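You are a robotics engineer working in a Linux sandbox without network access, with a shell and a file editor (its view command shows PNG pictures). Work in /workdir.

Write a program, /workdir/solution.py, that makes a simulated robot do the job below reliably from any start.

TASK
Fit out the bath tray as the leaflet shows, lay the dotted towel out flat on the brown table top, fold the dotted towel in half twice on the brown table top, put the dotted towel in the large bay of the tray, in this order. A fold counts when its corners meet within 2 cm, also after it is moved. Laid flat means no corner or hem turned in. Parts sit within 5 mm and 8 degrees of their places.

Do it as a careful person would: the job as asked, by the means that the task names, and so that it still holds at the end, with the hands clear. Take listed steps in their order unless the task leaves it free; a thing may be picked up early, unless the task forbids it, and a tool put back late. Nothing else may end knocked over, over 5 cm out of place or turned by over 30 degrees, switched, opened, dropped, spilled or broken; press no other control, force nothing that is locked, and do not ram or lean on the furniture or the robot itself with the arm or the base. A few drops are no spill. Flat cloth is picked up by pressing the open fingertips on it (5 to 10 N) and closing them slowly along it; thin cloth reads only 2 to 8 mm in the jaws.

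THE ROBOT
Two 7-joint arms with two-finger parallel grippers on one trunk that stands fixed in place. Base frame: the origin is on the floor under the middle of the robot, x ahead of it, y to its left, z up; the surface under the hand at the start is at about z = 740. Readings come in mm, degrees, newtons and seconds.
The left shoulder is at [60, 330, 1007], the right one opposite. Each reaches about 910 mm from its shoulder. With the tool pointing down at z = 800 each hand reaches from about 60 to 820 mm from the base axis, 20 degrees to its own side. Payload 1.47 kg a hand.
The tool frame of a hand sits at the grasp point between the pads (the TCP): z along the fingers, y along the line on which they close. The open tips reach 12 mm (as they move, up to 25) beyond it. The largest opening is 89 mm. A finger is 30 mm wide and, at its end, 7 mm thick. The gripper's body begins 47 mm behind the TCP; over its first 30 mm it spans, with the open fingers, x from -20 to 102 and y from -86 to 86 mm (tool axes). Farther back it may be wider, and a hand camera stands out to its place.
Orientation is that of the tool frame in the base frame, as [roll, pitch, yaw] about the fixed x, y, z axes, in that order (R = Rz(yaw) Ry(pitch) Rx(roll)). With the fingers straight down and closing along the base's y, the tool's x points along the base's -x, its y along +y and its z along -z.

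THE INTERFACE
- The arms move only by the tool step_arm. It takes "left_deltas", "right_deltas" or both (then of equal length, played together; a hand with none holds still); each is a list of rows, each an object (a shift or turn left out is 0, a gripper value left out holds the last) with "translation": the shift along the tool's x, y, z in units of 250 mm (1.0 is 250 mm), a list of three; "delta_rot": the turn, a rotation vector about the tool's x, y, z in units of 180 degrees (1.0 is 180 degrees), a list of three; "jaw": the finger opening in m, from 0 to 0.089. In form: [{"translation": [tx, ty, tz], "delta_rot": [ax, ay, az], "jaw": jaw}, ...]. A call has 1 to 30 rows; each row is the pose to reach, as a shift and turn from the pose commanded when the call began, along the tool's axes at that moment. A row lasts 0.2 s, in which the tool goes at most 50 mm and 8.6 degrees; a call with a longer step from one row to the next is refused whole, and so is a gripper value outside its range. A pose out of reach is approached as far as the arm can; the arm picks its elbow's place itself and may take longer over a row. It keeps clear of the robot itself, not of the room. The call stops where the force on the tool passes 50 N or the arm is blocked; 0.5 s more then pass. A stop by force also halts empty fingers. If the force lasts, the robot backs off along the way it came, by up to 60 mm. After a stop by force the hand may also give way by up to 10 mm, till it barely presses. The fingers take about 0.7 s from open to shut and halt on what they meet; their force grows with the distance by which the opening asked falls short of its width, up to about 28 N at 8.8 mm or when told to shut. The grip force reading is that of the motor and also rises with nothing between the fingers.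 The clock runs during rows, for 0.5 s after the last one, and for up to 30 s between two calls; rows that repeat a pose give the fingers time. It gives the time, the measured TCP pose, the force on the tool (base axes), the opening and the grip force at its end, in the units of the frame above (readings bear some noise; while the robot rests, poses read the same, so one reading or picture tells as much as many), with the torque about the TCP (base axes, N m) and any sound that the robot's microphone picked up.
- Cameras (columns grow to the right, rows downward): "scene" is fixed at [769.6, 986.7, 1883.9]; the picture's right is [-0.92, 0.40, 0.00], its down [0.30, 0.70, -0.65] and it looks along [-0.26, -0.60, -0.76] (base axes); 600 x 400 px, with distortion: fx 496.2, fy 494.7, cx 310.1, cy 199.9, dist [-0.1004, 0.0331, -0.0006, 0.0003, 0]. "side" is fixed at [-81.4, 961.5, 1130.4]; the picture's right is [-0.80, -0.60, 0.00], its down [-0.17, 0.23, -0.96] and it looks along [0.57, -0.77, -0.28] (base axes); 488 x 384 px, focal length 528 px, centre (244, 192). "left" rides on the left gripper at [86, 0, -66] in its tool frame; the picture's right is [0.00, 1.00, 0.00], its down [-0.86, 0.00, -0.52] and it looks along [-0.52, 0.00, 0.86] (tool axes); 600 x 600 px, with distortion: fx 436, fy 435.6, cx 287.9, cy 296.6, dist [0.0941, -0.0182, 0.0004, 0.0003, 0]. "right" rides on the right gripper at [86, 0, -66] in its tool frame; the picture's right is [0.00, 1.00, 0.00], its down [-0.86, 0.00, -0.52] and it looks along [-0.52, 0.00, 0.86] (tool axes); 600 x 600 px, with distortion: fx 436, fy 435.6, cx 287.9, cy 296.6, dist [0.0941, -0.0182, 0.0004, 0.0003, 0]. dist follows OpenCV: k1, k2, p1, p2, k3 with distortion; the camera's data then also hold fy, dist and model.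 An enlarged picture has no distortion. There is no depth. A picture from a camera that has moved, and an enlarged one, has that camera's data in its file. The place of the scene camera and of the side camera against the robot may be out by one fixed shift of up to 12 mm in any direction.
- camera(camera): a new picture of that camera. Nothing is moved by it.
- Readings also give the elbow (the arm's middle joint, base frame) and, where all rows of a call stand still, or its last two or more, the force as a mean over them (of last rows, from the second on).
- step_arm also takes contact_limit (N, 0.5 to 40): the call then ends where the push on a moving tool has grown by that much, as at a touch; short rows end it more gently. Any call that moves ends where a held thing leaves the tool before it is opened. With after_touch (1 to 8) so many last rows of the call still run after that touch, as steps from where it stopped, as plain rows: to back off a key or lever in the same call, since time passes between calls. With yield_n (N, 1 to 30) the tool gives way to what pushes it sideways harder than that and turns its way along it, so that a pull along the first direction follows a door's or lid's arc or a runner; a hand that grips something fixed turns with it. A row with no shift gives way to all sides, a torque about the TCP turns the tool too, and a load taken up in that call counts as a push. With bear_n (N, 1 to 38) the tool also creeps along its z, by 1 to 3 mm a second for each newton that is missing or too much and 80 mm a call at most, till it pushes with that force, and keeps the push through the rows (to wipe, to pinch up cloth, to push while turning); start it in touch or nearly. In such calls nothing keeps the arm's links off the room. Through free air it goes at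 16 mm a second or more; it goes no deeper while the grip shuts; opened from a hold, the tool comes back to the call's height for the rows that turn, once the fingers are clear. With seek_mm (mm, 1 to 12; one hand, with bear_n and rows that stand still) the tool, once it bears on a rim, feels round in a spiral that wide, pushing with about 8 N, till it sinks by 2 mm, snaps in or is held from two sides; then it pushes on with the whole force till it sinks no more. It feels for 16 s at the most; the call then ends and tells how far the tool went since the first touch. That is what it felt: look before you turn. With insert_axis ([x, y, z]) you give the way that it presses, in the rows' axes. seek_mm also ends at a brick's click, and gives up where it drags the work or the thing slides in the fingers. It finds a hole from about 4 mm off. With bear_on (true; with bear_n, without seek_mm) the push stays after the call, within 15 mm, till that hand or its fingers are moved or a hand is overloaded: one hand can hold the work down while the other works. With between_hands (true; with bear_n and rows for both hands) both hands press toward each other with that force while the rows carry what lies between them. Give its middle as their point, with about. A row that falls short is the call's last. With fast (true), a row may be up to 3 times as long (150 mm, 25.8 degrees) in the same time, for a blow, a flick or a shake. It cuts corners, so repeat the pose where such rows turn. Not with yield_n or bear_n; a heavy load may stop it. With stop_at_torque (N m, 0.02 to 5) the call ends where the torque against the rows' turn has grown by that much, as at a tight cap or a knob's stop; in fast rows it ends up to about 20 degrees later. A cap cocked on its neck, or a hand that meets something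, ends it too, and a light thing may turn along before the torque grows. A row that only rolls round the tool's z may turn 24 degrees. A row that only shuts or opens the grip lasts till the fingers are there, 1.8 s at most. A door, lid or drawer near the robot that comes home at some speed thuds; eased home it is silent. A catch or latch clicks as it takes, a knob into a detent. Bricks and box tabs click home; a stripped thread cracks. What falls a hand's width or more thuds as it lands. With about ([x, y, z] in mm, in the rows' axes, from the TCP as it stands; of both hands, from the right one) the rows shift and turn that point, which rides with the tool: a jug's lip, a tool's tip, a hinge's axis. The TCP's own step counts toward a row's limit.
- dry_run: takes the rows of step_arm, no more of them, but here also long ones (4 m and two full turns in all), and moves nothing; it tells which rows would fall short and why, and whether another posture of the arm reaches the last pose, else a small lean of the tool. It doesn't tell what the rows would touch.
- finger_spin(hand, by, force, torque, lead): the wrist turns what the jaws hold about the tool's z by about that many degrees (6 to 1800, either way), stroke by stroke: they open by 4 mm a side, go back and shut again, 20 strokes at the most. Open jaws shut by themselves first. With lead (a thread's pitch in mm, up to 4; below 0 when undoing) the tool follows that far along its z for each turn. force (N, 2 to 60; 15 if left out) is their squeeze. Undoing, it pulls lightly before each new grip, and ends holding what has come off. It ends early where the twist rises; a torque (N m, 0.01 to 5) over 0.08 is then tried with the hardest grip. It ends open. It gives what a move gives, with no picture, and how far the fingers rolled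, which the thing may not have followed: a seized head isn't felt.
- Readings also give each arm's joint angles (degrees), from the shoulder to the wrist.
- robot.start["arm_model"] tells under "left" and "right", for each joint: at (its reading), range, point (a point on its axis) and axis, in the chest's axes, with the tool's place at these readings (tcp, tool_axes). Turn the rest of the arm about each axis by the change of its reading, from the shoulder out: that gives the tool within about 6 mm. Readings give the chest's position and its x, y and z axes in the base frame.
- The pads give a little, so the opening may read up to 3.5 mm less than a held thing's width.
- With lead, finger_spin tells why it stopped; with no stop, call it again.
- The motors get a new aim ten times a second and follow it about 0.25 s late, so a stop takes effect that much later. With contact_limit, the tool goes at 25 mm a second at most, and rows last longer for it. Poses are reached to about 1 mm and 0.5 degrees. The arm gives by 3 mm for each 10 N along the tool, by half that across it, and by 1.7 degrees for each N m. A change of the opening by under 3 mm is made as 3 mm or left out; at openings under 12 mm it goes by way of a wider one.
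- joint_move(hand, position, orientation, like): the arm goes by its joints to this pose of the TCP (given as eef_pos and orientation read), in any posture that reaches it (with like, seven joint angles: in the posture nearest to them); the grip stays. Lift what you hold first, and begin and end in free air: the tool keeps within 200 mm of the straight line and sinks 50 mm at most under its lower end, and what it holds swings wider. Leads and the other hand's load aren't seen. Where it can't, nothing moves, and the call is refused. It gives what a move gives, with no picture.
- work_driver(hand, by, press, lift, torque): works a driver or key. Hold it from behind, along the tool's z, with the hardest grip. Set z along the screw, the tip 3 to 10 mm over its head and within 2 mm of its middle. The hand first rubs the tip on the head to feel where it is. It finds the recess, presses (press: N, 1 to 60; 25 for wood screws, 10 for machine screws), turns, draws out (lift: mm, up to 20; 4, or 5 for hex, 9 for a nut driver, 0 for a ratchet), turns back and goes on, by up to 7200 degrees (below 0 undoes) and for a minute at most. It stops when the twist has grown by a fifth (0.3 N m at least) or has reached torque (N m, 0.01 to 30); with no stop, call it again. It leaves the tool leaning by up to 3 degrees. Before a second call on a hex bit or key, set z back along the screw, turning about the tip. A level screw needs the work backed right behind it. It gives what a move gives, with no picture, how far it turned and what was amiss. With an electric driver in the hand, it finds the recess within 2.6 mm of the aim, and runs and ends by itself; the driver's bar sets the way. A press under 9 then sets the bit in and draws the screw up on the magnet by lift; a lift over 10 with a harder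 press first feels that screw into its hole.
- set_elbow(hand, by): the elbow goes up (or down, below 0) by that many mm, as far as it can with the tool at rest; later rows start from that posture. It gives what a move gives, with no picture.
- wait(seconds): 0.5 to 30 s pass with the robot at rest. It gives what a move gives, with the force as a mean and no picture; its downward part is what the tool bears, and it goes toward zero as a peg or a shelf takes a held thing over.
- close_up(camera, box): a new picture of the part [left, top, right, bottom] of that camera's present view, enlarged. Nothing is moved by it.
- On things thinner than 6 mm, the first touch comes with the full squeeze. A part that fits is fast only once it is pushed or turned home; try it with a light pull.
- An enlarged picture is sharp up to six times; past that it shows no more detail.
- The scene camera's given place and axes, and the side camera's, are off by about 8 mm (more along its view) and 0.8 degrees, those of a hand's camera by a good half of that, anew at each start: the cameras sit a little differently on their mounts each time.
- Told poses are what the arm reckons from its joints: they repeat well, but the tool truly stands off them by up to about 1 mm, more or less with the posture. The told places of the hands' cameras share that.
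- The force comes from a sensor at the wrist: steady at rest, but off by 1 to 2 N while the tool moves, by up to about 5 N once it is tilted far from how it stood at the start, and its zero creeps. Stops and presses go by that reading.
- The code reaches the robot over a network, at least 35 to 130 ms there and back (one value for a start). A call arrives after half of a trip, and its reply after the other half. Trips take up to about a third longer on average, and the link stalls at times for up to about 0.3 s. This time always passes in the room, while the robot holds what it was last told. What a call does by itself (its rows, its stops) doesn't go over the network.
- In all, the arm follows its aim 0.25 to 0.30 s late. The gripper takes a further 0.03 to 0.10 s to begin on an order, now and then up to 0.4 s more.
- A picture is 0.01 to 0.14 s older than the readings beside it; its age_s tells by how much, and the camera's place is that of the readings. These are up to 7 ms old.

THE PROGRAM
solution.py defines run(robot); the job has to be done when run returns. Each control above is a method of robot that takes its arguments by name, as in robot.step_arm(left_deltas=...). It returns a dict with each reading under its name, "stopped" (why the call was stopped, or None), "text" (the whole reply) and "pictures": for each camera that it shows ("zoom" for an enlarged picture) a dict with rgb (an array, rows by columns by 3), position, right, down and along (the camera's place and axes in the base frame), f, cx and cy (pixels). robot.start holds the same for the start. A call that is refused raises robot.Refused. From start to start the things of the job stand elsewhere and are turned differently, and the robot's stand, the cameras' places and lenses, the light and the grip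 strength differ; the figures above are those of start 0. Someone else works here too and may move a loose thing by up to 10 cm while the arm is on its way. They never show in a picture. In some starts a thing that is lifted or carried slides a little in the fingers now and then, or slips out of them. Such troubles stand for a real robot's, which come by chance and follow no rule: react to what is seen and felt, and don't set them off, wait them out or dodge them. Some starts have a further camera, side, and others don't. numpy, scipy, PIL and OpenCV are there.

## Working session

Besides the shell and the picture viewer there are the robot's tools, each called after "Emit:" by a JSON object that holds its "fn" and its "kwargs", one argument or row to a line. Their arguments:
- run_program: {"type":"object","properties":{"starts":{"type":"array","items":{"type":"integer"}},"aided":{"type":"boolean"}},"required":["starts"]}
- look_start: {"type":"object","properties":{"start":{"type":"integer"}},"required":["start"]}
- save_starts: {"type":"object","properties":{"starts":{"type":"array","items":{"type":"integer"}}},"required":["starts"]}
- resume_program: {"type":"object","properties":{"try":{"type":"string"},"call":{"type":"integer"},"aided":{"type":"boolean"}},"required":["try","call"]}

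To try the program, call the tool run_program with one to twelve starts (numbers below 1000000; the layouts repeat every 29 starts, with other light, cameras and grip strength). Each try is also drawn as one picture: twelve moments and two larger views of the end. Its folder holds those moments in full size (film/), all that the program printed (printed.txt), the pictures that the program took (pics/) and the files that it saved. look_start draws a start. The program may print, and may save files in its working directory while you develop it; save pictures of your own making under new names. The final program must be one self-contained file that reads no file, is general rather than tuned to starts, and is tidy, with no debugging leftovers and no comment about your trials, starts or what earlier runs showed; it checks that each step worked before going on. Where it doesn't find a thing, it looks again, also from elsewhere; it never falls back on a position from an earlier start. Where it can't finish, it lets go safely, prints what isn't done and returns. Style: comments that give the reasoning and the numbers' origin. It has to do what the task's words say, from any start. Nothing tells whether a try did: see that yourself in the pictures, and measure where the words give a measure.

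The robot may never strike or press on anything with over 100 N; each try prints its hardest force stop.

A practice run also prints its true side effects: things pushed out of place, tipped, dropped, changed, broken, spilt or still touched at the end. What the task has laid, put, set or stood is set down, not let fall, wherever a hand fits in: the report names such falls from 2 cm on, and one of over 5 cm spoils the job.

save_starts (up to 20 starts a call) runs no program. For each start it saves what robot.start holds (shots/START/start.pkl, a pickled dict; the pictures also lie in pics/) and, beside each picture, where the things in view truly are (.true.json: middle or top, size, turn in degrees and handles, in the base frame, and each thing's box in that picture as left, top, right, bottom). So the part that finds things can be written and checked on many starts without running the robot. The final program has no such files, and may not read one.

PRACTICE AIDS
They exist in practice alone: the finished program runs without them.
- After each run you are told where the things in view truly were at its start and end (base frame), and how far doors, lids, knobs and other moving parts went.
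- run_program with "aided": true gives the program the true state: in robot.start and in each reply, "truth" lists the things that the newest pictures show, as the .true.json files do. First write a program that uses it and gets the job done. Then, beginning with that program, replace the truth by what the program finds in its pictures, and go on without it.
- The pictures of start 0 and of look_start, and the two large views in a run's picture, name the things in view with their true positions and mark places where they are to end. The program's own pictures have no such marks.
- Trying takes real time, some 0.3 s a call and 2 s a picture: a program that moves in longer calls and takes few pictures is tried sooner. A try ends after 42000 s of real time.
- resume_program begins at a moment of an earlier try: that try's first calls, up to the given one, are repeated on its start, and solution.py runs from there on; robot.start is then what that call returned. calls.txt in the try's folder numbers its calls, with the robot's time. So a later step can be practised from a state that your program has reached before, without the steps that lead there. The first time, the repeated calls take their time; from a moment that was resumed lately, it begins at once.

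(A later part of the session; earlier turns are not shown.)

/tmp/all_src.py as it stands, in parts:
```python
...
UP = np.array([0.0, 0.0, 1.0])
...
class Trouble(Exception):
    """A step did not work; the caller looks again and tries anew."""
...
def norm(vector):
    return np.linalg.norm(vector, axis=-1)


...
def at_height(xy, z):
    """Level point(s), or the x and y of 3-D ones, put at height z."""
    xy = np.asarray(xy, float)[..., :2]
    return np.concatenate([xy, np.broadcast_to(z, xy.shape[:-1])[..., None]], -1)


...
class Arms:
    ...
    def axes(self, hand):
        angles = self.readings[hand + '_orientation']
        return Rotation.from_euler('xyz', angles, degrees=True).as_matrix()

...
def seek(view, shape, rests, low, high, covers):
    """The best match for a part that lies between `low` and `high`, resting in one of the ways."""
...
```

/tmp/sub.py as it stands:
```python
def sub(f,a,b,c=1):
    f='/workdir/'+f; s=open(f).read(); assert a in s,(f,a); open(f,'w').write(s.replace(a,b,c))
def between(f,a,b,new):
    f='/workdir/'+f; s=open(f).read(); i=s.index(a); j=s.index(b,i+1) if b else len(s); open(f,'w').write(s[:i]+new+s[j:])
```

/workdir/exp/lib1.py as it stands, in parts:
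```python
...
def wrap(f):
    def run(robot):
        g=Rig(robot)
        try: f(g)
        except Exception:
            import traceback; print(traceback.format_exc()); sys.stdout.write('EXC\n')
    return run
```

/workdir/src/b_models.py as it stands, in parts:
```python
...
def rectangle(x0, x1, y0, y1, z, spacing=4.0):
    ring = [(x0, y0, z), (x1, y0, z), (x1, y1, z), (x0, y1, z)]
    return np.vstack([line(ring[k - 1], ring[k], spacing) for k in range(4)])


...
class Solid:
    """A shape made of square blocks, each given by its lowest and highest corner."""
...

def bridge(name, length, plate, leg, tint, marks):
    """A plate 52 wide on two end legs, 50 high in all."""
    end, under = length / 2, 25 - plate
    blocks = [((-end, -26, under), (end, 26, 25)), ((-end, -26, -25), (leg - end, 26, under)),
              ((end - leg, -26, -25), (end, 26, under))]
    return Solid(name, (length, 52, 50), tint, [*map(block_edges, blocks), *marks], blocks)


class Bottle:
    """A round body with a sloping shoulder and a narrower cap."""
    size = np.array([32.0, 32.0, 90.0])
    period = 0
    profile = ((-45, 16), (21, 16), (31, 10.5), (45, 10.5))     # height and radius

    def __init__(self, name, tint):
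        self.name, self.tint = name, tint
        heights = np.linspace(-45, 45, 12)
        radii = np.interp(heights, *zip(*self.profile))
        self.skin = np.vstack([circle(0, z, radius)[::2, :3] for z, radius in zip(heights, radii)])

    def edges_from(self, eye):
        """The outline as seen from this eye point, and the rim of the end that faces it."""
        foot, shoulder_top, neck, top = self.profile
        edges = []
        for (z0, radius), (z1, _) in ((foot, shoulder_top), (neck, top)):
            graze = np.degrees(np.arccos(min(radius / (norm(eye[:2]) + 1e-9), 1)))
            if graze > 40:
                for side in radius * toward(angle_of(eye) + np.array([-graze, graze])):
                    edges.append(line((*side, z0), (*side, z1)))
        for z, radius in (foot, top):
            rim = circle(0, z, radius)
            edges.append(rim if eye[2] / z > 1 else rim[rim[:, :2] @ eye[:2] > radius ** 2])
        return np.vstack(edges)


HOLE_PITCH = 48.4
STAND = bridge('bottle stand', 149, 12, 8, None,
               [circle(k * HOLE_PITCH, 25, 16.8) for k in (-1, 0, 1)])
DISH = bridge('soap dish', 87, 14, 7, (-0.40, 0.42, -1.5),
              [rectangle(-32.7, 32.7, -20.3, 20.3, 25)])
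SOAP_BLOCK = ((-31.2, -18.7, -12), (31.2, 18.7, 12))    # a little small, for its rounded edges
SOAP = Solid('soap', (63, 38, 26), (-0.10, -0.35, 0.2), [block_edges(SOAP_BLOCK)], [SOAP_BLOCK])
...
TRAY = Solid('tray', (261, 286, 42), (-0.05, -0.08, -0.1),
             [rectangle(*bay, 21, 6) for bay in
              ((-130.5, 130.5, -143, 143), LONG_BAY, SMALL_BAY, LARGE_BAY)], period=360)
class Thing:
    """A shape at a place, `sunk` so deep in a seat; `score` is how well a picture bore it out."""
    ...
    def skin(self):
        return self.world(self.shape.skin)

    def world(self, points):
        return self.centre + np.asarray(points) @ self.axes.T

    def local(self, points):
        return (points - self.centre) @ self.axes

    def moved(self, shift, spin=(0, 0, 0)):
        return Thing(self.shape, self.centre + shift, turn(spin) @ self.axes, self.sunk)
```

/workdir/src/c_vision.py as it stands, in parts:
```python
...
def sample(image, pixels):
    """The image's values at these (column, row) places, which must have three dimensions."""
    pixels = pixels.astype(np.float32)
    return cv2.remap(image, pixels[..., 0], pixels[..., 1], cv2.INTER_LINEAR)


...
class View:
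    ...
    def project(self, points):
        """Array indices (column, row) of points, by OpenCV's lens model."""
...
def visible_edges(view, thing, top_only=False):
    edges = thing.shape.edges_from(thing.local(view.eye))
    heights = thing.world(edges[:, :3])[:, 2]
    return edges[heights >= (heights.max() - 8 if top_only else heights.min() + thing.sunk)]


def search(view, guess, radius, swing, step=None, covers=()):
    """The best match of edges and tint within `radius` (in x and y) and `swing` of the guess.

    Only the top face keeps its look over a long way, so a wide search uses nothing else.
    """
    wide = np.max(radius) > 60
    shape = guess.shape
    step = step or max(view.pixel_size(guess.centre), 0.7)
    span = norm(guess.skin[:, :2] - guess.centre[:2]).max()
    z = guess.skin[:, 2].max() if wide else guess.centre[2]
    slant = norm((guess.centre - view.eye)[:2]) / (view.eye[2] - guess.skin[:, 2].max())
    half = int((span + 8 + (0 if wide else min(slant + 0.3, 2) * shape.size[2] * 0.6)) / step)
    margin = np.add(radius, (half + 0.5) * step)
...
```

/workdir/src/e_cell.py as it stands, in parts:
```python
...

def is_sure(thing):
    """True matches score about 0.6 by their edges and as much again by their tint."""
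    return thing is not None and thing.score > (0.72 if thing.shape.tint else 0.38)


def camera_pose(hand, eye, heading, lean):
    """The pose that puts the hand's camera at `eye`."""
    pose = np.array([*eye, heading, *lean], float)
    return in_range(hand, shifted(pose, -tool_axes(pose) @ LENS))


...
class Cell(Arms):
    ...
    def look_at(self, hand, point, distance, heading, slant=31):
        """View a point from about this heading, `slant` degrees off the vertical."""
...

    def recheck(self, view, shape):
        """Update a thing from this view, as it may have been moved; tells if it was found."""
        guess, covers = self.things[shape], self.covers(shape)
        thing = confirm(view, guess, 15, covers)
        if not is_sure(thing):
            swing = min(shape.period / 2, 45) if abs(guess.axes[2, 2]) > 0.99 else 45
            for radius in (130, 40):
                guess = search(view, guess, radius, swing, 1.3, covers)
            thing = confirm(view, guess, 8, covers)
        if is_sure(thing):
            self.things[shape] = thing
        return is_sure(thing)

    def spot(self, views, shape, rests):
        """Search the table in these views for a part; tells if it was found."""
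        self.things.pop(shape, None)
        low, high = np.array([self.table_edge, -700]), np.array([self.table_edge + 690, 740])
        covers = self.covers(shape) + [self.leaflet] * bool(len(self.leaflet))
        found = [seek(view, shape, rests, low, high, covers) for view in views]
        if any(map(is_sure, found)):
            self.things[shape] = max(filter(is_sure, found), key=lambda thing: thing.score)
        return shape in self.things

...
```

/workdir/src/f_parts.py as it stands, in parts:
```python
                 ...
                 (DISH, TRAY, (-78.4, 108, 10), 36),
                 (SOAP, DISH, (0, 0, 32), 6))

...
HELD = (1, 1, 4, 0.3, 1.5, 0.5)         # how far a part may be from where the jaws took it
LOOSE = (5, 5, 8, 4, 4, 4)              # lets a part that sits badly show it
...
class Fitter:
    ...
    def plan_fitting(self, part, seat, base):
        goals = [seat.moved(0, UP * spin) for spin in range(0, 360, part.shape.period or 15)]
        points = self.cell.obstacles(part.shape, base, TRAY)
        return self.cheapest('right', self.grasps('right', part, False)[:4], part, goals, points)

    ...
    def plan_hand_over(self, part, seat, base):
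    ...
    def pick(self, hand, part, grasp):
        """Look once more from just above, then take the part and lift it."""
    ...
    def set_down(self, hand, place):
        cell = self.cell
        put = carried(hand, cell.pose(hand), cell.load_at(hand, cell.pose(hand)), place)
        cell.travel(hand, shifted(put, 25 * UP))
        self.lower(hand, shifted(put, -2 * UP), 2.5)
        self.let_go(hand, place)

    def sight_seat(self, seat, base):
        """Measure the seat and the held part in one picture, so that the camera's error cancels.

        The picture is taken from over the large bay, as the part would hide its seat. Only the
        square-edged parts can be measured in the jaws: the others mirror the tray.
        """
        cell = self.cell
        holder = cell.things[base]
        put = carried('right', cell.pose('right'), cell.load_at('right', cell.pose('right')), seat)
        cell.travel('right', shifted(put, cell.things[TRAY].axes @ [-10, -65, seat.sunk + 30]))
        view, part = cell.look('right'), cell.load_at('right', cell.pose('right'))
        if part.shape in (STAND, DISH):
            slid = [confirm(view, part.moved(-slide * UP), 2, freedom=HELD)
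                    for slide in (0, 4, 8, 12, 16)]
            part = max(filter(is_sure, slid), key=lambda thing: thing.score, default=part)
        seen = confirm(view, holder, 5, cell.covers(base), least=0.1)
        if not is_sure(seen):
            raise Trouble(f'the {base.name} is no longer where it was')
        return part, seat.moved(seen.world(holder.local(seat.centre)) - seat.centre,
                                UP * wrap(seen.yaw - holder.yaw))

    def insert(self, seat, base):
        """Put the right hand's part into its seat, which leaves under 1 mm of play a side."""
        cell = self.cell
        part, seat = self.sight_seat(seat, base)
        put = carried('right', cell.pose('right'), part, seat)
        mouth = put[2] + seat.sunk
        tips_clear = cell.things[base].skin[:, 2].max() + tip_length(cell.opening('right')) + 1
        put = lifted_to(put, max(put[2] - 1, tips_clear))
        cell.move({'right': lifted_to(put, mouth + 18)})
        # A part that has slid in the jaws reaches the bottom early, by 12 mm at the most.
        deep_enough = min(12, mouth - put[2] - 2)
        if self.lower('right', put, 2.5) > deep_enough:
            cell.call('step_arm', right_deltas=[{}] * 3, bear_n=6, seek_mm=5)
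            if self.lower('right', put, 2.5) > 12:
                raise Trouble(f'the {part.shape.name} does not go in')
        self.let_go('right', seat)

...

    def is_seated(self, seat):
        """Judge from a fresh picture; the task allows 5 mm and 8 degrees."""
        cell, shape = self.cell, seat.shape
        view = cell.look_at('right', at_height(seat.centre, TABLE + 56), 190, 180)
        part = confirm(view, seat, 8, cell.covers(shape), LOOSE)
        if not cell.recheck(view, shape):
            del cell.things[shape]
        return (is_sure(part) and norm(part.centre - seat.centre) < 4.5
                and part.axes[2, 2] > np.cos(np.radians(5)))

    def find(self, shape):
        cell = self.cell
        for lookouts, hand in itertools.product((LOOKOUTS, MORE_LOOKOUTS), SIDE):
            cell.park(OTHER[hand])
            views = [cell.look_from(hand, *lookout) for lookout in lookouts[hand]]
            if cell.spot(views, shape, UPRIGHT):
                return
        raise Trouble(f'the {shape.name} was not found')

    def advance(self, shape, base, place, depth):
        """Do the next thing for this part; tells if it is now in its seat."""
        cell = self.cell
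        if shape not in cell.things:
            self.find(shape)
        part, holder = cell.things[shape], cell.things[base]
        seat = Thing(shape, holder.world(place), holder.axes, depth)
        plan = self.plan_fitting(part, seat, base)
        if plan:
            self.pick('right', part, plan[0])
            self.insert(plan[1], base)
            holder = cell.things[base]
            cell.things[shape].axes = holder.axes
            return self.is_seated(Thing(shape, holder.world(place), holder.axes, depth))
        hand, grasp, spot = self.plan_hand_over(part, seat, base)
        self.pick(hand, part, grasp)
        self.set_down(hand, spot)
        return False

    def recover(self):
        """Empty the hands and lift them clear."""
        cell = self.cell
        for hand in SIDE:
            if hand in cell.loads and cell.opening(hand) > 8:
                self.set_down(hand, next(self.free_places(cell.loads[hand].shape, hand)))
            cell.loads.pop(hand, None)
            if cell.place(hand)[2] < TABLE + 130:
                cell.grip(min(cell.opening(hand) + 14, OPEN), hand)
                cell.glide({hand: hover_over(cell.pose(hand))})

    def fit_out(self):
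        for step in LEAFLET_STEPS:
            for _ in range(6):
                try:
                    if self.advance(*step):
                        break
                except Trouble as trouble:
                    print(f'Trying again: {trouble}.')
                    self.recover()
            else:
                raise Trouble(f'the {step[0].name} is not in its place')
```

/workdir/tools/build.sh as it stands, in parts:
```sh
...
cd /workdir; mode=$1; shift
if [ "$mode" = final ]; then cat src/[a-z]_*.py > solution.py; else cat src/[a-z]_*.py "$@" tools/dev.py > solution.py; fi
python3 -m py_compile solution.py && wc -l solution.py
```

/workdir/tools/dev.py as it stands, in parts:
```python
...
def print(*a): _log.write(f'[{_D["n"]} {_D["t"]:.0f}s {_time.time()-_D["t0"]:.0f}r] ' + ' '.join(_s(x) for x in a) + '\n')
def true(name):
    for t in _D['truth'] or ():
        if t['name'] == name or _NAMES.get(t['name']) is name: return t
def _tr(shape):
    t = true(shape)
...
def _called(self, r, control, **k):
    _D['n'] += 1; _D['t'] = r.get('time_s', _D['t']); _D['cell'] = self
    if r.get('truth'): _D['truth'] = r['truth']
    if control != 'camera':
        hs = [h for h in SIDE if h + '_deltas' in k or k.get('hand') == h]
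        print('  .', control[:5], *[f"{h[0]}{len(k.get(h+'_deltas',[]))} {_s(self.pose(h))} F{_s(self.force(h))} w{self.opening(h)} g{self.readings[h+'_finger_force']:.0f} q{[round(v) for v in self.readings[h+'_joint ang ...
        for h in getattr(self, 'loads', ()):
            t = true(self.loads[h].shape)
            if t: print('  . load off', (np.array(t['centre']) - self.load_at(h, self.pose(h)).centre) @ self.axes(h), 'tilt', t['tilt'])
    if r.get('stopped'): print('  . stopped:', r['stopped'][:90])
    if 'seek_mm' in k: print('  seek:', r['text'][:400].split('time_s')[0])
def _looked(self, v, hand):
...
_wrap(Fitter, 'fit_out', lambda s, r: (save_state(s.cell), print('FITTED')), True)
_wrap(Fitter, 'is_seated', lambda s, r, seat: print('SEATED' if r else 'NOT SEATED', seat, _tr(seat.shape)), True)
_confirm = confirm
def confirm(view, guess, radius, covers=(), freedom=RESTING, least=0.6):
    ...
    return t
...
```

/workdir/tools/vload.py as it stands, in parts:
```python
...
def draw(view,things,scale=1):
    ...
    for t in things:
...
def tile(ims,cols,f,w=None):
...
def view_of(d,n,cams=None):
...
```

```bash
cd /workdir && tail -8 runs/009_start0/log.txt | cut -c1-160; cat > tools/part.sh <<'EOF'
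#!/bin/sh
# part.sh run first last : log lines of these calls
awk -v a=$2 -v b=$3 '/^\[/{n=substr($1,2)+0} n>=a && n<=b' /workdir/runs/$1/log.txt | sed 's/ q\[.*//; s/ [0-9]*r\]/]/; s/  *\. / /; s/step_ //; s/: stopped in//; s/the force on the tool changed.*/force/' | cut -c1-${4:-170}
EOF
chmod +x tools/part.sh; tools/part.sh 009_start10 47 55; echo; tools/part.sh 009_start26 27 35;  tools/part.sh 009_start26 168 174; tools/part.sh 009_start26 197 205; echo; tools/part.sh 009_start22 97 97
```

```text
    ~~~~~~~~~^^^^^^^^^^^^^^^^
  File "solution.py", line 378, in fill_hull
    cv2.fillConvexPoly(mask, hull, value)
    ~~~~~~~~~~~~~~~~~~^^^^^^^^^^^^^^^^^^^
cv2.error: OpenCV(4.12.0) /io/opencv/modules/imgproc/src/drawing.cpp:2404: error: (-215:Assertion failed) points.checkVector(2, CV_32S) >= 0 in function 'fillCo


[76 165s 692r] END
[47 103s] r7 [463.1,-356.7,861.4,-179.7,0.2,-0.1] F[-0.1,0.4,-0.5] w51.7 g28
[47 103s] load off [-0.0,0.2,4.4] tilt 0
[48 103s]   look right view13
[48 103s]   confirm view13 <bottle stand [461.6,-357.9,835.2] y1.1 t2.1 s0.61> shift [-1.4,-1.2,-2.2] true[463.0,-357.0,833.0] y180.0 t0
[48 103s]   confirm view13 <bottle stand [462.6,-357.1,832.9] y0.3 t0.3 s0.82> shift [-0.4,-0.4,-0.5] true[463.0,-357.0,833.0] y180.0 t0
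[48 103s]   confirm view13 <bottle stand [462.7,-357.2,832.7] y0.4 t0.2 s0.84> shift [-0.3,-0.4,3.4] true[463.0,-357.0,833.0] y180.0 t0
[48 103s]   confirm view13 <bottle stand [460.8,-359.0,825.1] y-0.6 t0.3 s0.40> shift [-2.2,-2.2,-0.3] true[463.0,-357.0,833.0] y180.0 t0
[48 103s]   confirm view13 <bottle stand [461.2,-357.3,820.2] y-3.0 t1.5 s0.34> shift [-1.8,-0.5,-1.2] true[463.0,-357.0,833.0] y180.0 t0
[48 103s]   confirm view13 <tray [425.4,-400.1,761.0] y0.3 t0.0 s1.31> shift [-0.2,-0.4,0.0] true[425.0,-400.0,761.0] y0.0 t0
[49 106s] r2 [471.7,-292.5,852.5,-179.9,-0.2,-0.2] F[-0.4,0.1,-0.1] w51.7 g28
[49 106s] load off [0.6,0.4,4.5] tilt 0
[50 109s] r19 [473.4,-291.0,833.5,-179.8,0.1,-0.3] F[-0.1,0.5,-0.4] w51.7 g28
[50 109s] load off [0.7,-0.1,4.5] tilt 1
[50 109s] stopped row 10 (right hand): force
[50 109s]   lowered to 28.1
[51 128s] r3 [468.4,-286.9,804.6,-179.8,-0.0,0.0] F[-1.7,-1.7,6.6] w51.7 g28
[51 128s] load off [0.8,0.1,4.6] tilt 1
[51 128s]   seek: 
[51 128s]   lowered to -0.8
[52 130s] r1 [469.0,-286.4,804.6,-179.8,-0.0,0.0] F[0.2,0.1,-0.3] w67.7 g0
[52 130s] load off [0.2,1.6,9.6] tilt 0
[53 132s] r4 [468.0,-285.3,874.3,-179.9,0.1,0.1] F[-0.2,0.1,-0.1] w67.7 g0
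[54 133s] r1 [484.0,-290.6,891.6,-179.8,-0.1,-0.2] F[0.2,0.4,-0.3] w88.4 g0
[55 133s]   look right view14
[55 133s]   confirm view14 <bottle stand [467.7,-288.5,770.0] y0.3 t0.5 s0.77> shift [-4.6,3.0,-1.0] true[469.0,-288.0,771.0] y180.0 t0
[55 133s]   recheck True <bottle stand [468.3,-288.3,771.0] y0.3 t0.0 s0.75> true[469.0,-288.0,771.0] y180.0 t0
[55 133s] NOT SEATED <bottle stand [472.3,-291.5,771.0] y0.2 t0.0 s-1.00> true[469.0,-288.0,771.0] y180.0 t0
[55 133s] Trying again: no hand can take the bottle stand where it stands.
[55 133s] > recover
[55 133s] Trying again: no hand can take the bottle stand where it stands.
[55 133s] > recover
[55 133s] Trying again: no hand can take the bottle stand where it stands.
[55 133s] > recover
[55 133s] Trying again: no hand can take the bottle stand where it stands.
[55 133s] > recover
[55 133s] Not done: the bottle stand is not in its place.
[55 133s] END

[27 72s] r12 [399.6,239.8,874.8,-206.9,-0.0,-0.1] F[-0.2,0.4,0.2] w88.9 g0
[28 72s]   look right view11
[28 72s]   recheck True <bottle stand [401.8,242.3,765.0] y-26.9 t0.0 s0.70> true[401.0,242.0,765.0] y-27.0 t0
[29 74s] r1 [399.5,240.8,874.3,-206.8,0.0,-0.1] F[-0.2,0.0,-0.1] w82.1 g0
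[30 76s] r1 [401.6,242.9,831.4,-206.8,-0.0,-0.1] F[-0.5,0.4,0.1] w82.1 g0
[31 78s] r9 [404.0,245.9,803.0,-206.9,0.6,1.2] F[-0.6,-0.4,1.8] w82.5 g0
[31 78s] stopped row 9 (right hand): force
[31 78s] Trying again: the fingers met something on their way round the bottle stand.
[31 78s] > recover
[32 80s] r1 [403.6,245.9,801.8,-206.9,0.6,1.2] F[-0.4,0.3,0.2] w88.9 g0
[33 81s] r2 [402.4,245.4,874.6,-206.8,0.5,1.0] F[0.0,0.4,-0.5] w88.9 g0
[33 81s] > pick right <bottle stand [401.8,242.3,765.0] y-26.9 t0.0 s0.70> [401.8,242.3,789.3,-206.9,0.0,0.0]
[34 82s] r1 [402.2,242.2,875.0,-206.8,-0.1,0.0] F[0.0,0.2,0.0] w88.9 g0
[35 82s]   look right view12
[35 82s]   recheck True <bottle stand [399.7,303.5,765.0] y-26.4 t0.0 s0.73> true[399.0,303.0,765.0] y-26.0 t0
[35 82s] Trying again: the bottle stand has moved.
[35 82s] > recover
[35 82s] > pick left <bottle stand [399.7,303.5,765.0] y-26.4 t0.0 s0.73> [378.2,314.2,781.3,153.6,0.0,0.0]
[168 331s] r16 [386.2,-306.5,861.4,-180.2,0.0,0.1] F[0.7,-0.4,-2.3] w51.7 g25
[168 331s] load off [-0.8,-0.5,-0.1] tilt 0
[169 331s]   look right view31
[169 331s]   confirm view31 <soap dish [383.8,-306.7,837.4] y-0.3 t0.4 s0.83> shift [-3.0,-0.2,-0.5] true[385.0,-306.0,838.0] y0.0 t0
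[169 331s]   confirm view31 <soap dish [383.2,-305.6,833.4] y-1.1 t0.6 s0.92> shift [-3.6,0.9,-0.5] true[385.0,-306.0,838.0] y0.0 t0
[169 331s]   confirm view31 <soap dish [383.4,-305.4,829.6] y-2.7 t0.9 s0.68> shift [-3.4,1.0,-0.3] true[385.0,-306.0,838.0] y0.0 t0
[169 331s]   confirm view31 <soap dish [385.1,-306.5,824.9] y-0.3 t0.4 s0.83> shift [-1.7,-0.0,-1.0] true[385.0,-306.0,838.0] y0.0 t0
[169 331s]   confirm view31 <soap dish [385.7,-306.5,823.8] y-0.2 t1.1 s0.82> shift [-1.1,0.0,1.9] true[385.0,-306.0,838.0] y0.0 t0
[169 331s]   confirm view31 <tray [475.4,-350.7,761.0] y-0.2 t0.0 s1.22> shift [0.3,-0.6,0.0] true[475.0,-350.0,761.0] y0.0 t0
[170 334s] r2 [401.0,-242.6,853.3,-179.2,-0.1,-0.5] F[0.4,-0.7,-1.9] w51.7 g26
[170 334s] load off [-1.6,0.2,-0.2] tilt 1
[171 336s] r19 [400.9,-243.2,831.2,-179.2,-0.5,-0.4] F[-0.1,-0.4,0.2] w51.7 g26
[171 336s] load off [-1.3,-0.4,0.7] tilt 1
[171 336s] stopped row 11 (right hand): force
[171 336s]   lowered to 25.8
[172 344s] r3 [397.6,-243.0,805.6,-180.0,-1.9,-0.6] F[0.7,-0.3,-1.7] w51.7 g26
[172 344s] load off [-1.4,-0.2,0.1] tilt 2
[172 344s] stopped row 3 (right hand): it sank and bears again, or is held from two sides; the com
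[172 344s]   seek: 
[172 344s]   lowered to 0.2
[173 345s] r1 [397.6,-243.0,805.6,-180.0,-1.9,-0.6] F[0.2,-0.4,-0.2] w67.3 g0
[173 345s] load off [-1.1,-0.4,11.1] tilt 0
[174 346s] r3 [399.0,-242.7,874.9,-180.0,-1.8,-0.6] F[0.5,-0.3,-0.6] w67.3 g0
[197 388s] r14 [384.5,-308.5,855.5,-180.9,0.1,0.4] F[0.5,0.1,-1.3] w38.0 g26
[197 388s] load off [-0.7,-0.4,0.5] tilt 0
[198 388s]   look right view35
[198 388s]   confirm view35 <soap dish [398.2,-243.5,771.0] y-0.6 t0.0 s1.31> shift [1.5,-0.3,0.0] true[396.0,-243.0,771.0] y0.0 t0
[199 389s] r2 [398.5,-242.7,842.1,-180.4,-0.1,0.0] F[0.4,-0.2,-1.4] w38.0 g26
[199 389s] load off [-0.6,-0.7,0.1] tilt 0
[200 391s] r8 [399.0,-243.7,825.3,-181.0,0.0,0.5] F[0.1,-0.7,0.3] w38.0 g26
[200 391s] load off [-1.2,-0.5,0.3] tilt 0
[200 391s] stopped row 8 (right hand): force
[200 391s]   lowered to 4.2
[201 408s] r3 [391.7,-244.2,820.7,-181.1,0.1,-0.5] F[4.0,-4.1,7.1] w38.0 g26
[201 408s] load off [-0.9,-0.3,-0.3] tilt 1
[201 408s]   seek: 
[201 408s]   lowered to -0.4
[202 410s] r1 [391.8,-244.0,820.7,-181.0,-0.0,-0.4] F[1.0,-0.1,-0.7] w54.0 g0
[202 410s] load off [-0.9,-0.1,3.7] tilt 0
[203 411s] r3 [388.9,-242.5,871.6,-181.0,-0.4,-0.4] F[0.4,0.2,-0.2] w54.0 g0
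[204 412s] r1 [408.3,-243.4,892.4,-179.8,0.0,-0.0] F[0.5,-0.1,-0.5] w88.9 g0
[205 412s]   look right view36
[205 412s]   confirm view36 <soap [392.5,-243.9,801.3] y-1.1 t1.3 s1.20> shift [-4.2,-0.6,-1.7] true[391.0,-244.0,801.0] y179.0 t0
[205 412s]   recheck True <soap [392.9,-243.9,803.0] y-1.0 t0.0 s1.16> true[391.0,-244.0,801.0] y179.0 t0
[205 412s] NOT SEATED <soap [396.7,-243.2,803.0] y-0.7 t0.0 s-1.00> true[391.0,-244.0,801.0] y179.0 t0
[205 412s] Trying again: no hand can take the soap where it stands.
[205 412s] > recover
[205 412s] Trying again: no hand can take the soap where it stands.
[205 412s] > recover
[205 412s] Trying again: no hand can take the soap where it stands.
[205 412s] > recover
[205 412s] Trying again: no hand can take the soap where it stands.
[205 412s] > recover
[205 412s] Not done: the soap is not in its place.
[205 412s] END

[97 206s]   look right view21
[97 206s]   confirm view21 <white bottle [625.5,-340.8,792.0] y-0.4 t1.3 s0.66> shift [1.3,0.2,1.0] true[623.0,-340.0,791.0] y45.0 t0
[97 206s]   recheck False <white bottle [623.9,-340.7,791.0] y-0.5 t0.0 s-1.00> true[623.0,-340.0,791.0] y45.0 t0
[97 206s] NOT SEATED <white bottle [624.2,-341.0,791.0] y-0.5 t0.0 s-1.00> true[623.0,-340.0,791.0] y45.0 t0
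[97 206s] > find white bottle
```

```bash
cd /workdir && cat > /tmp/t1.py <<'EOF'
exec(open('/workdir/tools/vload.py').read())
ims=[]
v=view_of('009_start26',31); ims.append(draw(v,[v.true[DISH]]))
v=view_of('009_start26',35); ims.append(draw(v,[v.true[DISH],v.true[SOAP]]))
v=view_of('009_start26',30); ims.append(draw(v,[v.true[DISH]],2)[200:800,300:900])
v=view_of('009_start26',34); ims.append(draw(v,[v.true[SOAP]],2)[200:800,300:900])
tile(ims,2,'/tmp/v/a.png')
print({k:t.get('size') for k,t in v.raw.items()}, view_of('009_start26',30).raw['blue soap dish'])
EOF
python3 /tmp/t1.py
```

```text
{'bottle stand': [52.0, 149.0, 50.0], 'small shampoo bottle': [32.0, 32.0, 90.0], 'small conditioner bottle': [32.0, 32.0, 90.0], 'small body wash bottle': [32.0, 32.0, 90.0], 'blue soap dish': [52.0, 87.0, 50.0], 'yuzu soap': [38.0, 63.0, 26.0], 'dotted towel': None, 'brown table top': [1290.0, 690.0], 'large bay of the tray': [208.0, 243.0]} {'name': 'blue soap dish', 'centre': [397.0, 181.0, 765.0], 'size': [52.0, 87.0, 50.0], 'yaw': -91.0, 'tilt': 0, 'foot_top_z': [740.0, 790.0]}
```

View /tmp/v/a.png

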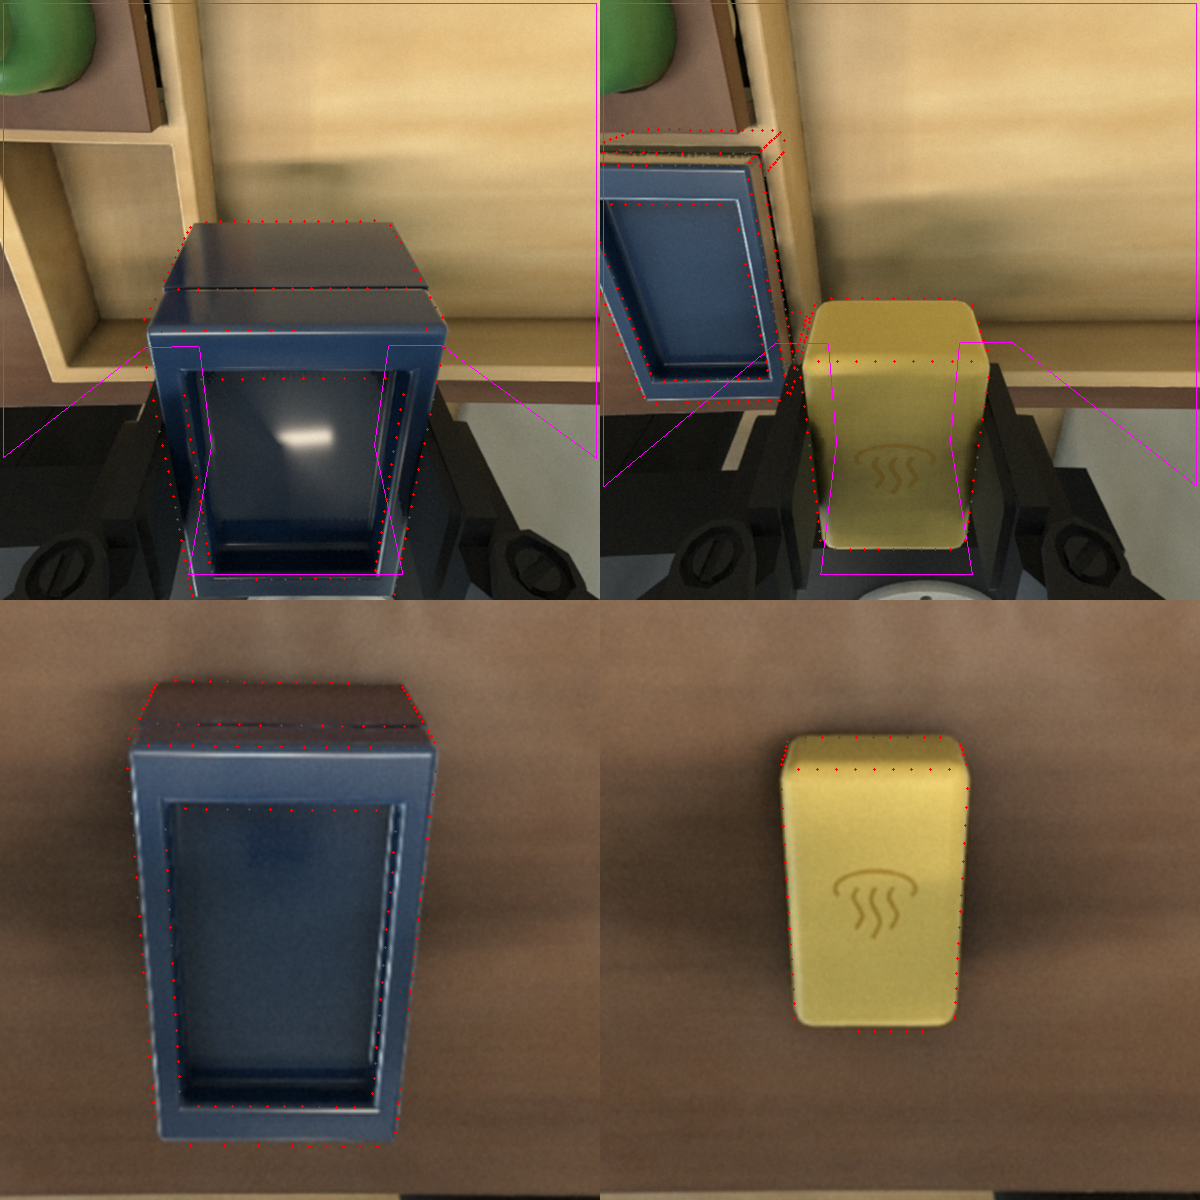

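```bash
cd /workdir && cat > /tmp/t3.py <<'EOF'
exec(open('/workdir/tools/vload.py').read())
# mean signed-edge-strength profiles across the top face, true pose, close views
import collections
prof=collections.defaultdict(list)
for d in sorted(glob.glob('/workdir/runs/00[89]_*')):
    for n in range(5,len(os.listdir(d+'/views'))):
        v=view_of(os.path.basename(d),n)
        if n<11: continue
        for sh in (DISH,SOAP,STAND):
            if sh not in v.true or any(l.shape is sh for l in v.loads.values()): continue
            t=v.true[sh]
            if norm(v.eye-t.centre)>260: continue
            e=t.local(v.eye); sx=np.sign(e[0])
            if abs(e[1])>30: continue
            xs=np.arange(-sh.size[0]/2-6,sh.size[0]/2+6,.2); ys=np.arange(-sh.size[1]/2-6,sh.size[1]/2+6,.2)
            P=np.stack(np.meshgrid(xs*sx,ys),-1); px=v.project(t.world(at_height(P,sh.size[2]/2)))
            if (sample(v.open_sight,px)==255).mean()<.97: continue
            im=np.log(sample(v.rgb,px)+8)
            a=im[abs(ys)<(3 if sh is STAND else 12)].mean(0); b=im[:,abs(xs)<(3 if sh is STAND else 20)].mean(1)
            prof[sh].append((xs,norm(np.gradient(a,axis=0)),ys,norm(np.gradient(b,axis=0))))
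from scipy.signal import find_peaks
for sh,L in prof.items():
    print(sh.name,len(L))
    for xs,a,ys,b in L[:7]:
        f=lambda x,p:[f'{x[i]:.1f}({p[i]*100:.0f})' for i in find_peaks(cv2.GaussianBlur(p[None],(0,0),1.5)[0],height=p.max()*.2,distance=6)[0] if abs(x[i])>15]
        print(' x',*f(xs,a),' y',*f(ys,b))
EOF
python3 /tmp/t3.py
```

```text
bottle stand 36
 x -64.3(22) -31.7(35) -16.3(23) 16.9(10) 31.7(21) 35.3(12) 65.5(12) 74.5(17) 76.5(16)  y -26.6(11) -17.2(9) 15.8(12) 25.6(5)
 x -65.5(31) -32.7(44) -17.5(33) 15.9(16) 30.7(20) 34.5(19) 64.1(12) 73.5(32) 76.7(33) 79.3(15)  y -25.6(13) -15.8(10) 16.2(16) 26.2(7)
 x -65.5(25) -32.5(40) -17.5(22) 63.9(29) 73.5(13) 74.9(18) 77.3(56)  y -26.0(20) -16.8(10) -15.4(18) 16.8(11) 25.6(11) 30.0(13)
 x -65.9(40) -32.7(89) -17.7(34) 30.7(34)  y -26.6(25) -17.6(11) 16.0(25)
 x -65.3(24) -53.9(20) -32.1(79) -17.3(26) 16.1(32) 30.9(29) 64.1(44) 73.5(27) 79.1(29)  y -26.2(27) -16.8(10) 16.4(23) 26.0(24)
 x -64.5(26) -31.3(39) -16.5(27) 16.9(28) 31.3(24) 64.9(34) 74.3(17) 77.3(14)  y -31.6(23) -26.0(23) -17.6(7) -15.2(10) 15.6(14) 25.4(17) 30.4(13)
 x -65.5(30) -54.9(13) -32.7(42) -17.3(26) 16.1(17) 31.1(27) 34.9(22) 64.7(30) 74.1(27)  y -25.6(13) -16.0(12) 17.4(22)
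soap dish 7
 x -42.9(9) -34.5(20) -32.9(21) -29.5(16) -26.7(10) -24.3(13) 32.5(24) 41.3(36) 42.7(11)  y -25.8(43) -24.6(38) -20.2(18) 18.8(37) 20.6(46) 26.2(26)
 x -42.9(10) -35.7(9) -32.9(21) -27.9(18) -26.3(23) -24.1(15) 32.7(21) 41.5(23) 42.9(24) 46.1(33)  y -31.6(19) -26.4(20) -21.8(29) -20.6(42) -19.0(30) 20.4(19) 24.8(27)
 x -46.3(22) 29.7(8) 32.5(32) 41.5(27) 42.7(22) 45.7(35)  y -31.2(18) -25.0(21) -20.4(15) -19.0(43) 23.2(42) 25.2(33)
 x -36.7(48) -34.1(19) -29.7(12) -28.3(37) 31.9(31) 33.1(35) 38.9(31) 40.5(37)  y -24.8(47) -22.2(43) -18.4(46) 18.2(44) 19.6(20) 20.8(30) 25.6(12)
 x -34.3(17) -32.9(29) -31.5(21) -27.7(19) -25.1(19) -22.7(16) 33.9(17) 42.5(40)  y -25.8(16) -20.8(59) -19.0(33) 20.2(18) 25.6(28)
 x -41.7(11) -32.7(22) -26.7(20) -25.1(21) -22.3(14) 33.5(15) 42.5(43) 43.9(21) 47.5(37)  y -30.0(11) -25.4(19) -20.6(35) 20.8(10) 25.0(21)
 x -47.7(20) 33.3(58) 42.3(25) 43.7(22) 47.5(36)  y -24.6(24) -19.8(58) 22.6(46) 25.8(23)
soap 6
 x -30.9(45) 31.7(11)  y -19.6(49) 18.0(57)
 x -30.5(27) 31.5(9) 36.5(15)  y -19.4(51) 18.4(53)
 x -30.1(28) 32.1(7)  y -21.0(40) -19.0(54) 18.6(57) 23.8(26)
 x -32.3(43) 35.3(70)  y -19.0(68) 18.6(36)
 x -29.1(30) 33.1(9)  y -18.6(45) 19.0(40)
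 x -29.9(15) -28.7(24) 33.5(7)  y -21.6(26) -19.0(50) 18.6(51) 23.0(28)
```

```bash
cd /workdir && python3 - <<'EOF'
exec(open('tools/sub.py').read())
f='src/b_models.py'
between(f,"def bridge(","class Bottle",'''def bridge(name, length, plate, leg, rounding, tint, marks):
    """A plate 52 wide on two end legs, 50 high in all; a rounded edge shows farther in."""
    end, side, under = length / 2 - rounding, 26 - rounding / 2, 25 - plate
    blocks = [((-end, -side, under), (end, side, 25)),
              ((-end, -side, -25), (leg - end, side, under)),
              ((end - leg, -side, -25), (end, side, under))]
    return Solid(name, (length, 52, 50), tint, [*map(block_edges, blocks), *marks], blocks)


''')
sub(f,"149, 12, 8, None,","149, 12, 8, 0, None,")
sub(f,"87, 14, 7, (-0.40","87, 14, 7, 1.2, (-0.40")
sub(f,"rectangle(-32.7, 32.7, -20.3, 20.3, 25)","rectangle(-33.1, 33.1, -20.6, 20.6, 25)")
open('/workdir/'+f,'a').write('''
    def riding(self, before, after):
        """Where this is once what it sits in has gone from one place to another."""
        return Thing(self.shape, after.world(before.local(self.centre)),
                     after.axes @ before.axes.T @ self.axes, self.sunk)
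''')
f='src/c_vision.py'
sub(f,'''    heights = thing.world(edges[:, :3])[:, 2]
    return edges[heights >= (heights.max() - 8 if top_only else heights.min() + thing.sunk)]
''','''    heights = thing.world(edges[:, :3])[:, 2]
    lowest = heights.max() - 8 if top_only else thing.skin[:, 2].min() + thing.sunk - 0.1
    return edges[heights > lowest]
''')
f='src/e_cell.py'
between(f,"def is_sure(","def camera_pose",'''def is_sure(thing, strictness=1.0):
    """True matches score about 0.6 by their edges and as much again by their tint."""
    return thing is not None and thing.score > strictness * (0.72 if thing.shape.tint else 0.4)


def best_of(things):
    return max(filter(None, things), key=lambda thing: thing.score, default=None)


''')
between(f,"    def recheck(","    def spot(",'''    def recheck(self, view, shape):
        """Update a thing from this view, as it may have been moved; tells if it was found."""
        known, covers = self.things[shape], self.covers(shape)
        least = 0.3 if shape is TRAY else 0.6
        thing = confirm(view, known, 15, covers, least=least)
        if not is_sure(thing, 1.3):
            guess = known
            swing = min(shape.period / 2, 45) if abs(guess.axes[2, 2]) > 0.99 else 45
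            for radius in (130, 40):
                guess = search(view, guess, radius, swing, 2.5 if shape is TRAY else 1.3, covers)
            thing = best_of([thing, confirm(view, guess, 8, covers)])
        if not is_sure(thing, 0.75 if norm(thing.centre - known.centre) < 8 else 1):
            return False
        for part in list(self.things.values()):
            if shape is TRAY and part.sunk:
                self.things[part.shape] = part.riding(known, thing)
        self.things[shape] = thing
        return True

''')
sub(f,'''        found = [seek(view, shape, rests, low, high, covers) for view in views]
        if any(map(is_sure, found)):
            self.things[shape] = max(filter(is_sure, found), key=lambda thing: thing.score)
''','''        found = best_of(seek(view, shape, rests, low, high, covers) for view in views)
        if is_sure(found):
            self.things[shape] = found
''')
f='src/f_parts.py'
sub(f,"(SOAP, DISH, (0, 0, 32), 6)","(SOAP, DISH, (0, 0, 30), 8)")
sub(f,'''Only the
        square-edged parts can be measured in the jaws: the others mirror the tray.''','''Only the
        stand can be measured in the jaws: the other parts are glossy and mirror the tray.''')
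sub(f,'''        if part.shape in (STAND, DISH):
            slid = [confirm(view, part.moved(-slide * UP), 2, freedom=HELD)
                    for slide in (0, 4, 8, 12, 16)]
            part = max(filter(is_sure, slid), key=lambda thing: thing.score, default=part)
''','''        if part.shape is STAND:
            slid = best_of(confirm(view, part.moved(-slide * UP), 2, freedom=HELD)
                           for slide in (0, 4, 8, 12, 16))
            part = slid if is_sure(slid, 1.5) else part
''')
sub(f,'''        return part, seat.moved(seen.world(holder.local(seat.centre)) - seat.centre,
                                UP * wrap(seen.yaw - holder.yaw))''','''        return part, seat.riding(holder, seen)''')
sub(f,"bear_n=6, seek_mm=5","bear_n=4, seek_mm=4")
between(f,"    def is_seated(","    def find(",'''    def seat(self, shape, base, place, depth):
        holder = self.cell.things[base]
        return Thing(shape, holder.world(place), holder.axes, depth)

    def view_tray(self):
        """A fresh picture of the narrow bays; feeling a part in may have shifted the tray."""
        cell = self.cell
        for distance in (210, 380):
            view = cell.look_at('right', cell.things[TRAY].world([-25, 95, 35]), distance, 180)
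            if cell.recheck(view, TRAY):
                return view
        raise Trouble('the tray is no longer where it was')

    def is_seated(self, step):
        """Judge from a fresh picture; the task allows 5 mm and 8 degrees."""
        cell, shape = self.cell, step[0]
        view, seat = self.view_tray(), self.seat(*step)
        part = confirm(view, seat, 8, cell.covers(shape), LOOSE)
        if not cell.recheck(view, shape):
            del cell.things[shape]
        return (is_sure(part, 0.7) and norm(part.centre - seat.centre) < 4.5
                and part.axes[2, 2] > np.cos(np.radians(5)))

''')
between(f,"    def advance(","    def recover(",'''    def advance(self, step):
        """Do the next thing for this step's part; tells if it is now in its seat."""
        shape, base = step[:2]
        if shape not in self.cell.things:
            self.find(shape)
        part, seat = self.cell.things[shape], self.seat(*step)
        plan = self.plan_fitting(part, seat, base)
        if plan:
            self.pick('right', part, plan[0])
            self.insert(plan[1], base)
            return self.is_seated(step)
        hand, grasp, spot = self.plan_hand_over(part, seat, base)
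        self.pick(hand, part, grasp)
        self.set_down(hand, spot)
        return False

''')
sub(f,"self.advance(*step)","self.advance(step)")
sub('tools/dev.py',"lambda s, r, seat: print('SEATED' if r else 'NOT SEATED', seat, _tr(seat.shape))","lambda s, r, step: print('SEATED' if r else 'NOT SEATED', s.seat(*step), _tr(step[0]))")
sub('tools/dev.py',"r['text'][:400].split('time_s')[0]","r['text'][-260:].replace(chr(10), ' ')")
EOF
tools/build.sh dev; cat exp/lib1.py exp/e2.py | head -190
```

```text
1351 solution.py
import sys
START=int(os.getcwd().split('start')[-1].split('_')[0])
_log=open('log.txt','w',buffering=1)
def print(*a): _log.write(' '.join(str(x) for x in a)+'\n')
SG={'left':1,'right':-1}
def unit(v): v=np.asarray(v,float); return v/np.linalg.norm(v)
def ang(v): return np.degrees(np.arctan2(v[1],v[0]))
def bearing(h,p): return ang([p[0]-60,p[1]-SG[h]*330])
def valid(h,p,hd):
    b=bearing(h,p); u=(SG[h]*(hd-b))%360
    return b+SG[h]*u, min(u,360-u)
def choose(g,h,p,hd,also=()):
    best=None
    for k in (0,180):
        v,m=valid(h,p,hd+k)
        for q,d in also:
            u=SG[h]*(v+d-bearing(h,q)); m=min(m,u,360-u)
        c=abs(v-g.pose(h)[3])+20*max(0,15-m)
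        if best is None or c<best[0]: best=(c,v)
    return best[1]
def need_lean(h,p):
    d=np.array([p[0]-60,p[1]-SG[h]*330]); r=np.linalg.norm(d)
    return d/r*max(0,(r-700)/3.8)
def spin(g,**hd):
    n=max(int(np.ceil(abs(v-g.pose(h)[3])/22)) for h,v in hd.items())
    if n<3: return
    paths={}
    for h,v in hd.items():
        c=g.pose(h); paths[h]=[c+np.array([0,0,0,(v-c[3])*k/n,0,0]) for k in range(1,n+1)]
    a={h+'_deltas':[{'delta_rot':[0,0,float(((-(q[3]-g.pose(h)[3])+180)%360-180)/180)]} for q in p] for h,p in paths.items()}
    g.call('step_arm',**a)
def look(g,h,xy,z=1080,tag=''):
    hd=bearing(h,xy)+SG[h]*20
    if abs(g.pose(h)[3]-hd)>180: hd=bearing(h,xy)+SG[h]*340
    f=np.array([np.cos(np.radians(hd)),np.sin(np.radians(hd))])
    p=g.pose(h)
    if p[2]<900: g.move(**{h:[p[0],p[1],900]},step=48)
    spin(g,**{h:hd})
    g.move(**{h:[*(np.array(xy[:2])+f*20),z,hd,*(-f*8)]},jaw=89,step=48)
    g.call('camera',camera=h); g.show('look '+tag,h)
def corners(g): return np.array(g.thing('towel')['own_corners'])
def clear(g):
    T=np.array(g.thing('table')['top']); k=0
    things=[t for t in g.truth if any(n in t['name'] for n in ('bottle','soap'))]
    spots=[np.array([T[0]+dx,T[1]+dy]) for dy in (590,500,420) for dx in (-290,-200,-110,-20)]
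    occ={t['name']:np.array(t['centre'][:2]) for t in things}
    for t in sorted(things,key=lambda t:-t['size'][2]):
        c=t['centre']
        if c[1]-t['size'][1]/2>T[1]+380 or np.hypot(c[0]-60,c[1]-330)>715: continue
        sp=max((s for s in spots if np.hypot(s[0]-60,s[1]-330)<700),key=lambda s:min(110,min(np.linalg.norm(s-o) for n,o in occ.items() if n!=t['name']))+s[1]*.05)
        occ[t['name']]=sp
        hd=choose(g,'left',c,t['yaw']+90,[(sp,0)]); z=t['foot_top_z'][1]+2
        spin(g,left=hd)
        g.move(left=[[c[0],c[1],950,hd,0,0],[c[0],c[1],z]],jaw=t['size'][0]+20,step=48)
        g.jaw('left',0)
        g.move(left=[[c[0],c[1],950],[*sp,950],[*sp,z+2]],step=48)
        g.jaw('left',t['size'][0]+20)
        g.move(left=[*sp,950],step=48)
def pinch(g,spec,w=40,force=7,above=70):
    """spec: hand -> (xy, heading, lean)"""
    P={h:np.array([s[0][0],s[0][1],TABLE])-orient(s[1],s[2])[:,2]*tip_len(w)+[0,0,15*abs(orient(s[1],s[2])[2,0])+(w/2+7)*abs(orient(s[1],s[2])[2,1])] for h,s in spec.items()}
    spin(g,**{h:s[1] for h,s in spec.items()})
    g.move(**{h:[[*(P[h]+[0,0,above]),s[1],*s[2]],P[h]+[0,0,12]] for h,s in spec.items()},jaw=w,step=45)
    g.move(**{h:[*(P[h]+[0,0,3]),s[1],*s[2]] for h,s in spec.items()},step=6)
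    g.show('touch',*spec)
    js=[w,w]+list(np.arange(w-8,13,-8))+[0]
    g.call('step_arm',**{h+'_deltas':[{'jaw':float(v)/1000} for v in js] for h in spec},bear_n=force)
    g.show('pinched',*spec)
    for h in spec: g.call('camera',camera=h)
    return all(g.width(h)>0.8 for h in spec)
def release(g,hs,w=40,up=60,shift=None):
    g.jaw(hs,w)
    g.move(**{h:g.pos(h)+[*(shift[h] if shift else (0,0)),up] for h in hs},step=30)
def wrap(f):
    def run(robot):
        g=Rig(robot)
        try: f(g)
        except Exception:
            import traceback; print(traceback.format_exc()); sys.stdout.write('EXC\n')
    return run
def grab_corner(g,h,i,toward,mode,also=()):
    for k in range(3):
        c=corners(g)[i][:2]; d=unit(toward-c)
        inset=(35 if mode=='across' else 24)+8*k
        p=c+d*inset
        hd=choose(g,h,p,ang(d)+(0 if mode=='across' else 90),[(q,(a-ang(d)+180)%360-180) for q,a in also])
        if pinch(g,{h:(p,hd,need_lean(h,p))},w=40 if mode=='across' else 48): return hd-ang(d)
        release(g,[h])
    raise Exception('no grip')
def near(hd,cur): return hd+360*np.round((cur-hd)/360)
def stretch(g,x,y,z,offs,lo,hi,inward=0):
    hd={h:valid(h,[x,y+SG[h]*200],offs[h]-SG[h]*(90+inward))[0] for h in SG}
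    print('stretch headings',hd,{h:g.pose(h)[3] for h in SG})
    hd={h:near(hd[h],g.pose(h)[3]) for h in SG}
    hd={h:bearing(h,[x,y+SG[h]*200])+SG[h]*np.clip(SG[h]*(hd[h]-bearing(h,[x,y+SG[h]*200])),10,350) for h in SG}
    g.move(**{h:[x,y+SG[h]*lo/2,z,hd[h],0,0] for h in SG},step=40)
    g.show('lifted','left','right')
    g.move(**{h:[x,y+SG[h]*hi/2,z] for h in SG},step=10,opts=dict(contact_limit=4))
    g.show('stretched','left','right')
    return g.pos('left')[1]-g.pos('right')[1]
@wrap
def run(g):
    mode='across' if START%2 else 'along'
    T=np.array(g.thing('table')['top']); edge=T[0]-345; y0=T[1]+110
    clear(g); g.show('cleared')
    g.move(left=[400,500,1050],step=48)
    look(g,'right',g.thing('towel')['centre'])
    offs={}
    xl=max(edge+150,400)
    offs['right']=grab_corner(g,'right',3,np.array(g.thing('towel')['centre'][:2]),mode,[([xl,y0-230],90)])
    hd=near(offs['right']+90,g.pose('right')[3])
    g.move(right=[g.pos('right')+[0,0,150],[xl,y0+110,1235,hd,12,12]],step=45); g.show('hung','right'); g.call('camera',camera='scene')
    g.move(right=[[xl,y0-10,1080,hd,0,0],[xl,y0-200,960]],step=35); g.show('trailed','right')
    look(g,'left',[xl,y0+150],z=1000)
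    offs['left']=grab_corner(g,'left',1,g.pos('right')[:2],mode,[([xl,y0+230],-90)])
    xs=max(edge-20,250)
    d=stretch(g,xs+60,y0,1060,offs,380,500); g.call('camera',camera='scene');g.call('camera',camera='side')
    d-=8
    g.move(**{h:[[xs,y0+SG[h]*d/2,1010],[xs+110,y0+SG[h]*d/2,870],[edge+290,y0+SG[h]*d/2,800]] for h in SG},step=35)
    g.show('laid diag','left','right')
    release(g,['left'])
    look(g,'left',[edge+150,y0+100],z=1060)
    c=corners(g)
    offs['left']=grab_corner(g,'left',0,c[0][:2]+unit((c[1]-c[0])[:2])+unit((c[3]-c[0])[:2]),mode,[([xl,y0+200],-135)])
    d=stretch(g,xs+60,y0,1110,offs,290,420,45); g.call('camera',camera='scene');g.call('camera',camera='side')
    d-=8
    g.move(**{h:[[xs-30,y0+SG[h]*d/2,1050],[xs+60,y0+SG[h]*d/2,880],[edge+230,y0+SG[h]*d/2,790],[edge+285,y0+SG[h]*d/2,770]] for h in SG},step=35)
    g.show('laid','left','right'); g.call('camera',camera='left'); g.call('camera',camera='right')
    release(g,['left','right'])
    g.move(right=[400,-300,1000],step=48)
    look(g,'left',[edge+150,y0],z=1130)
```

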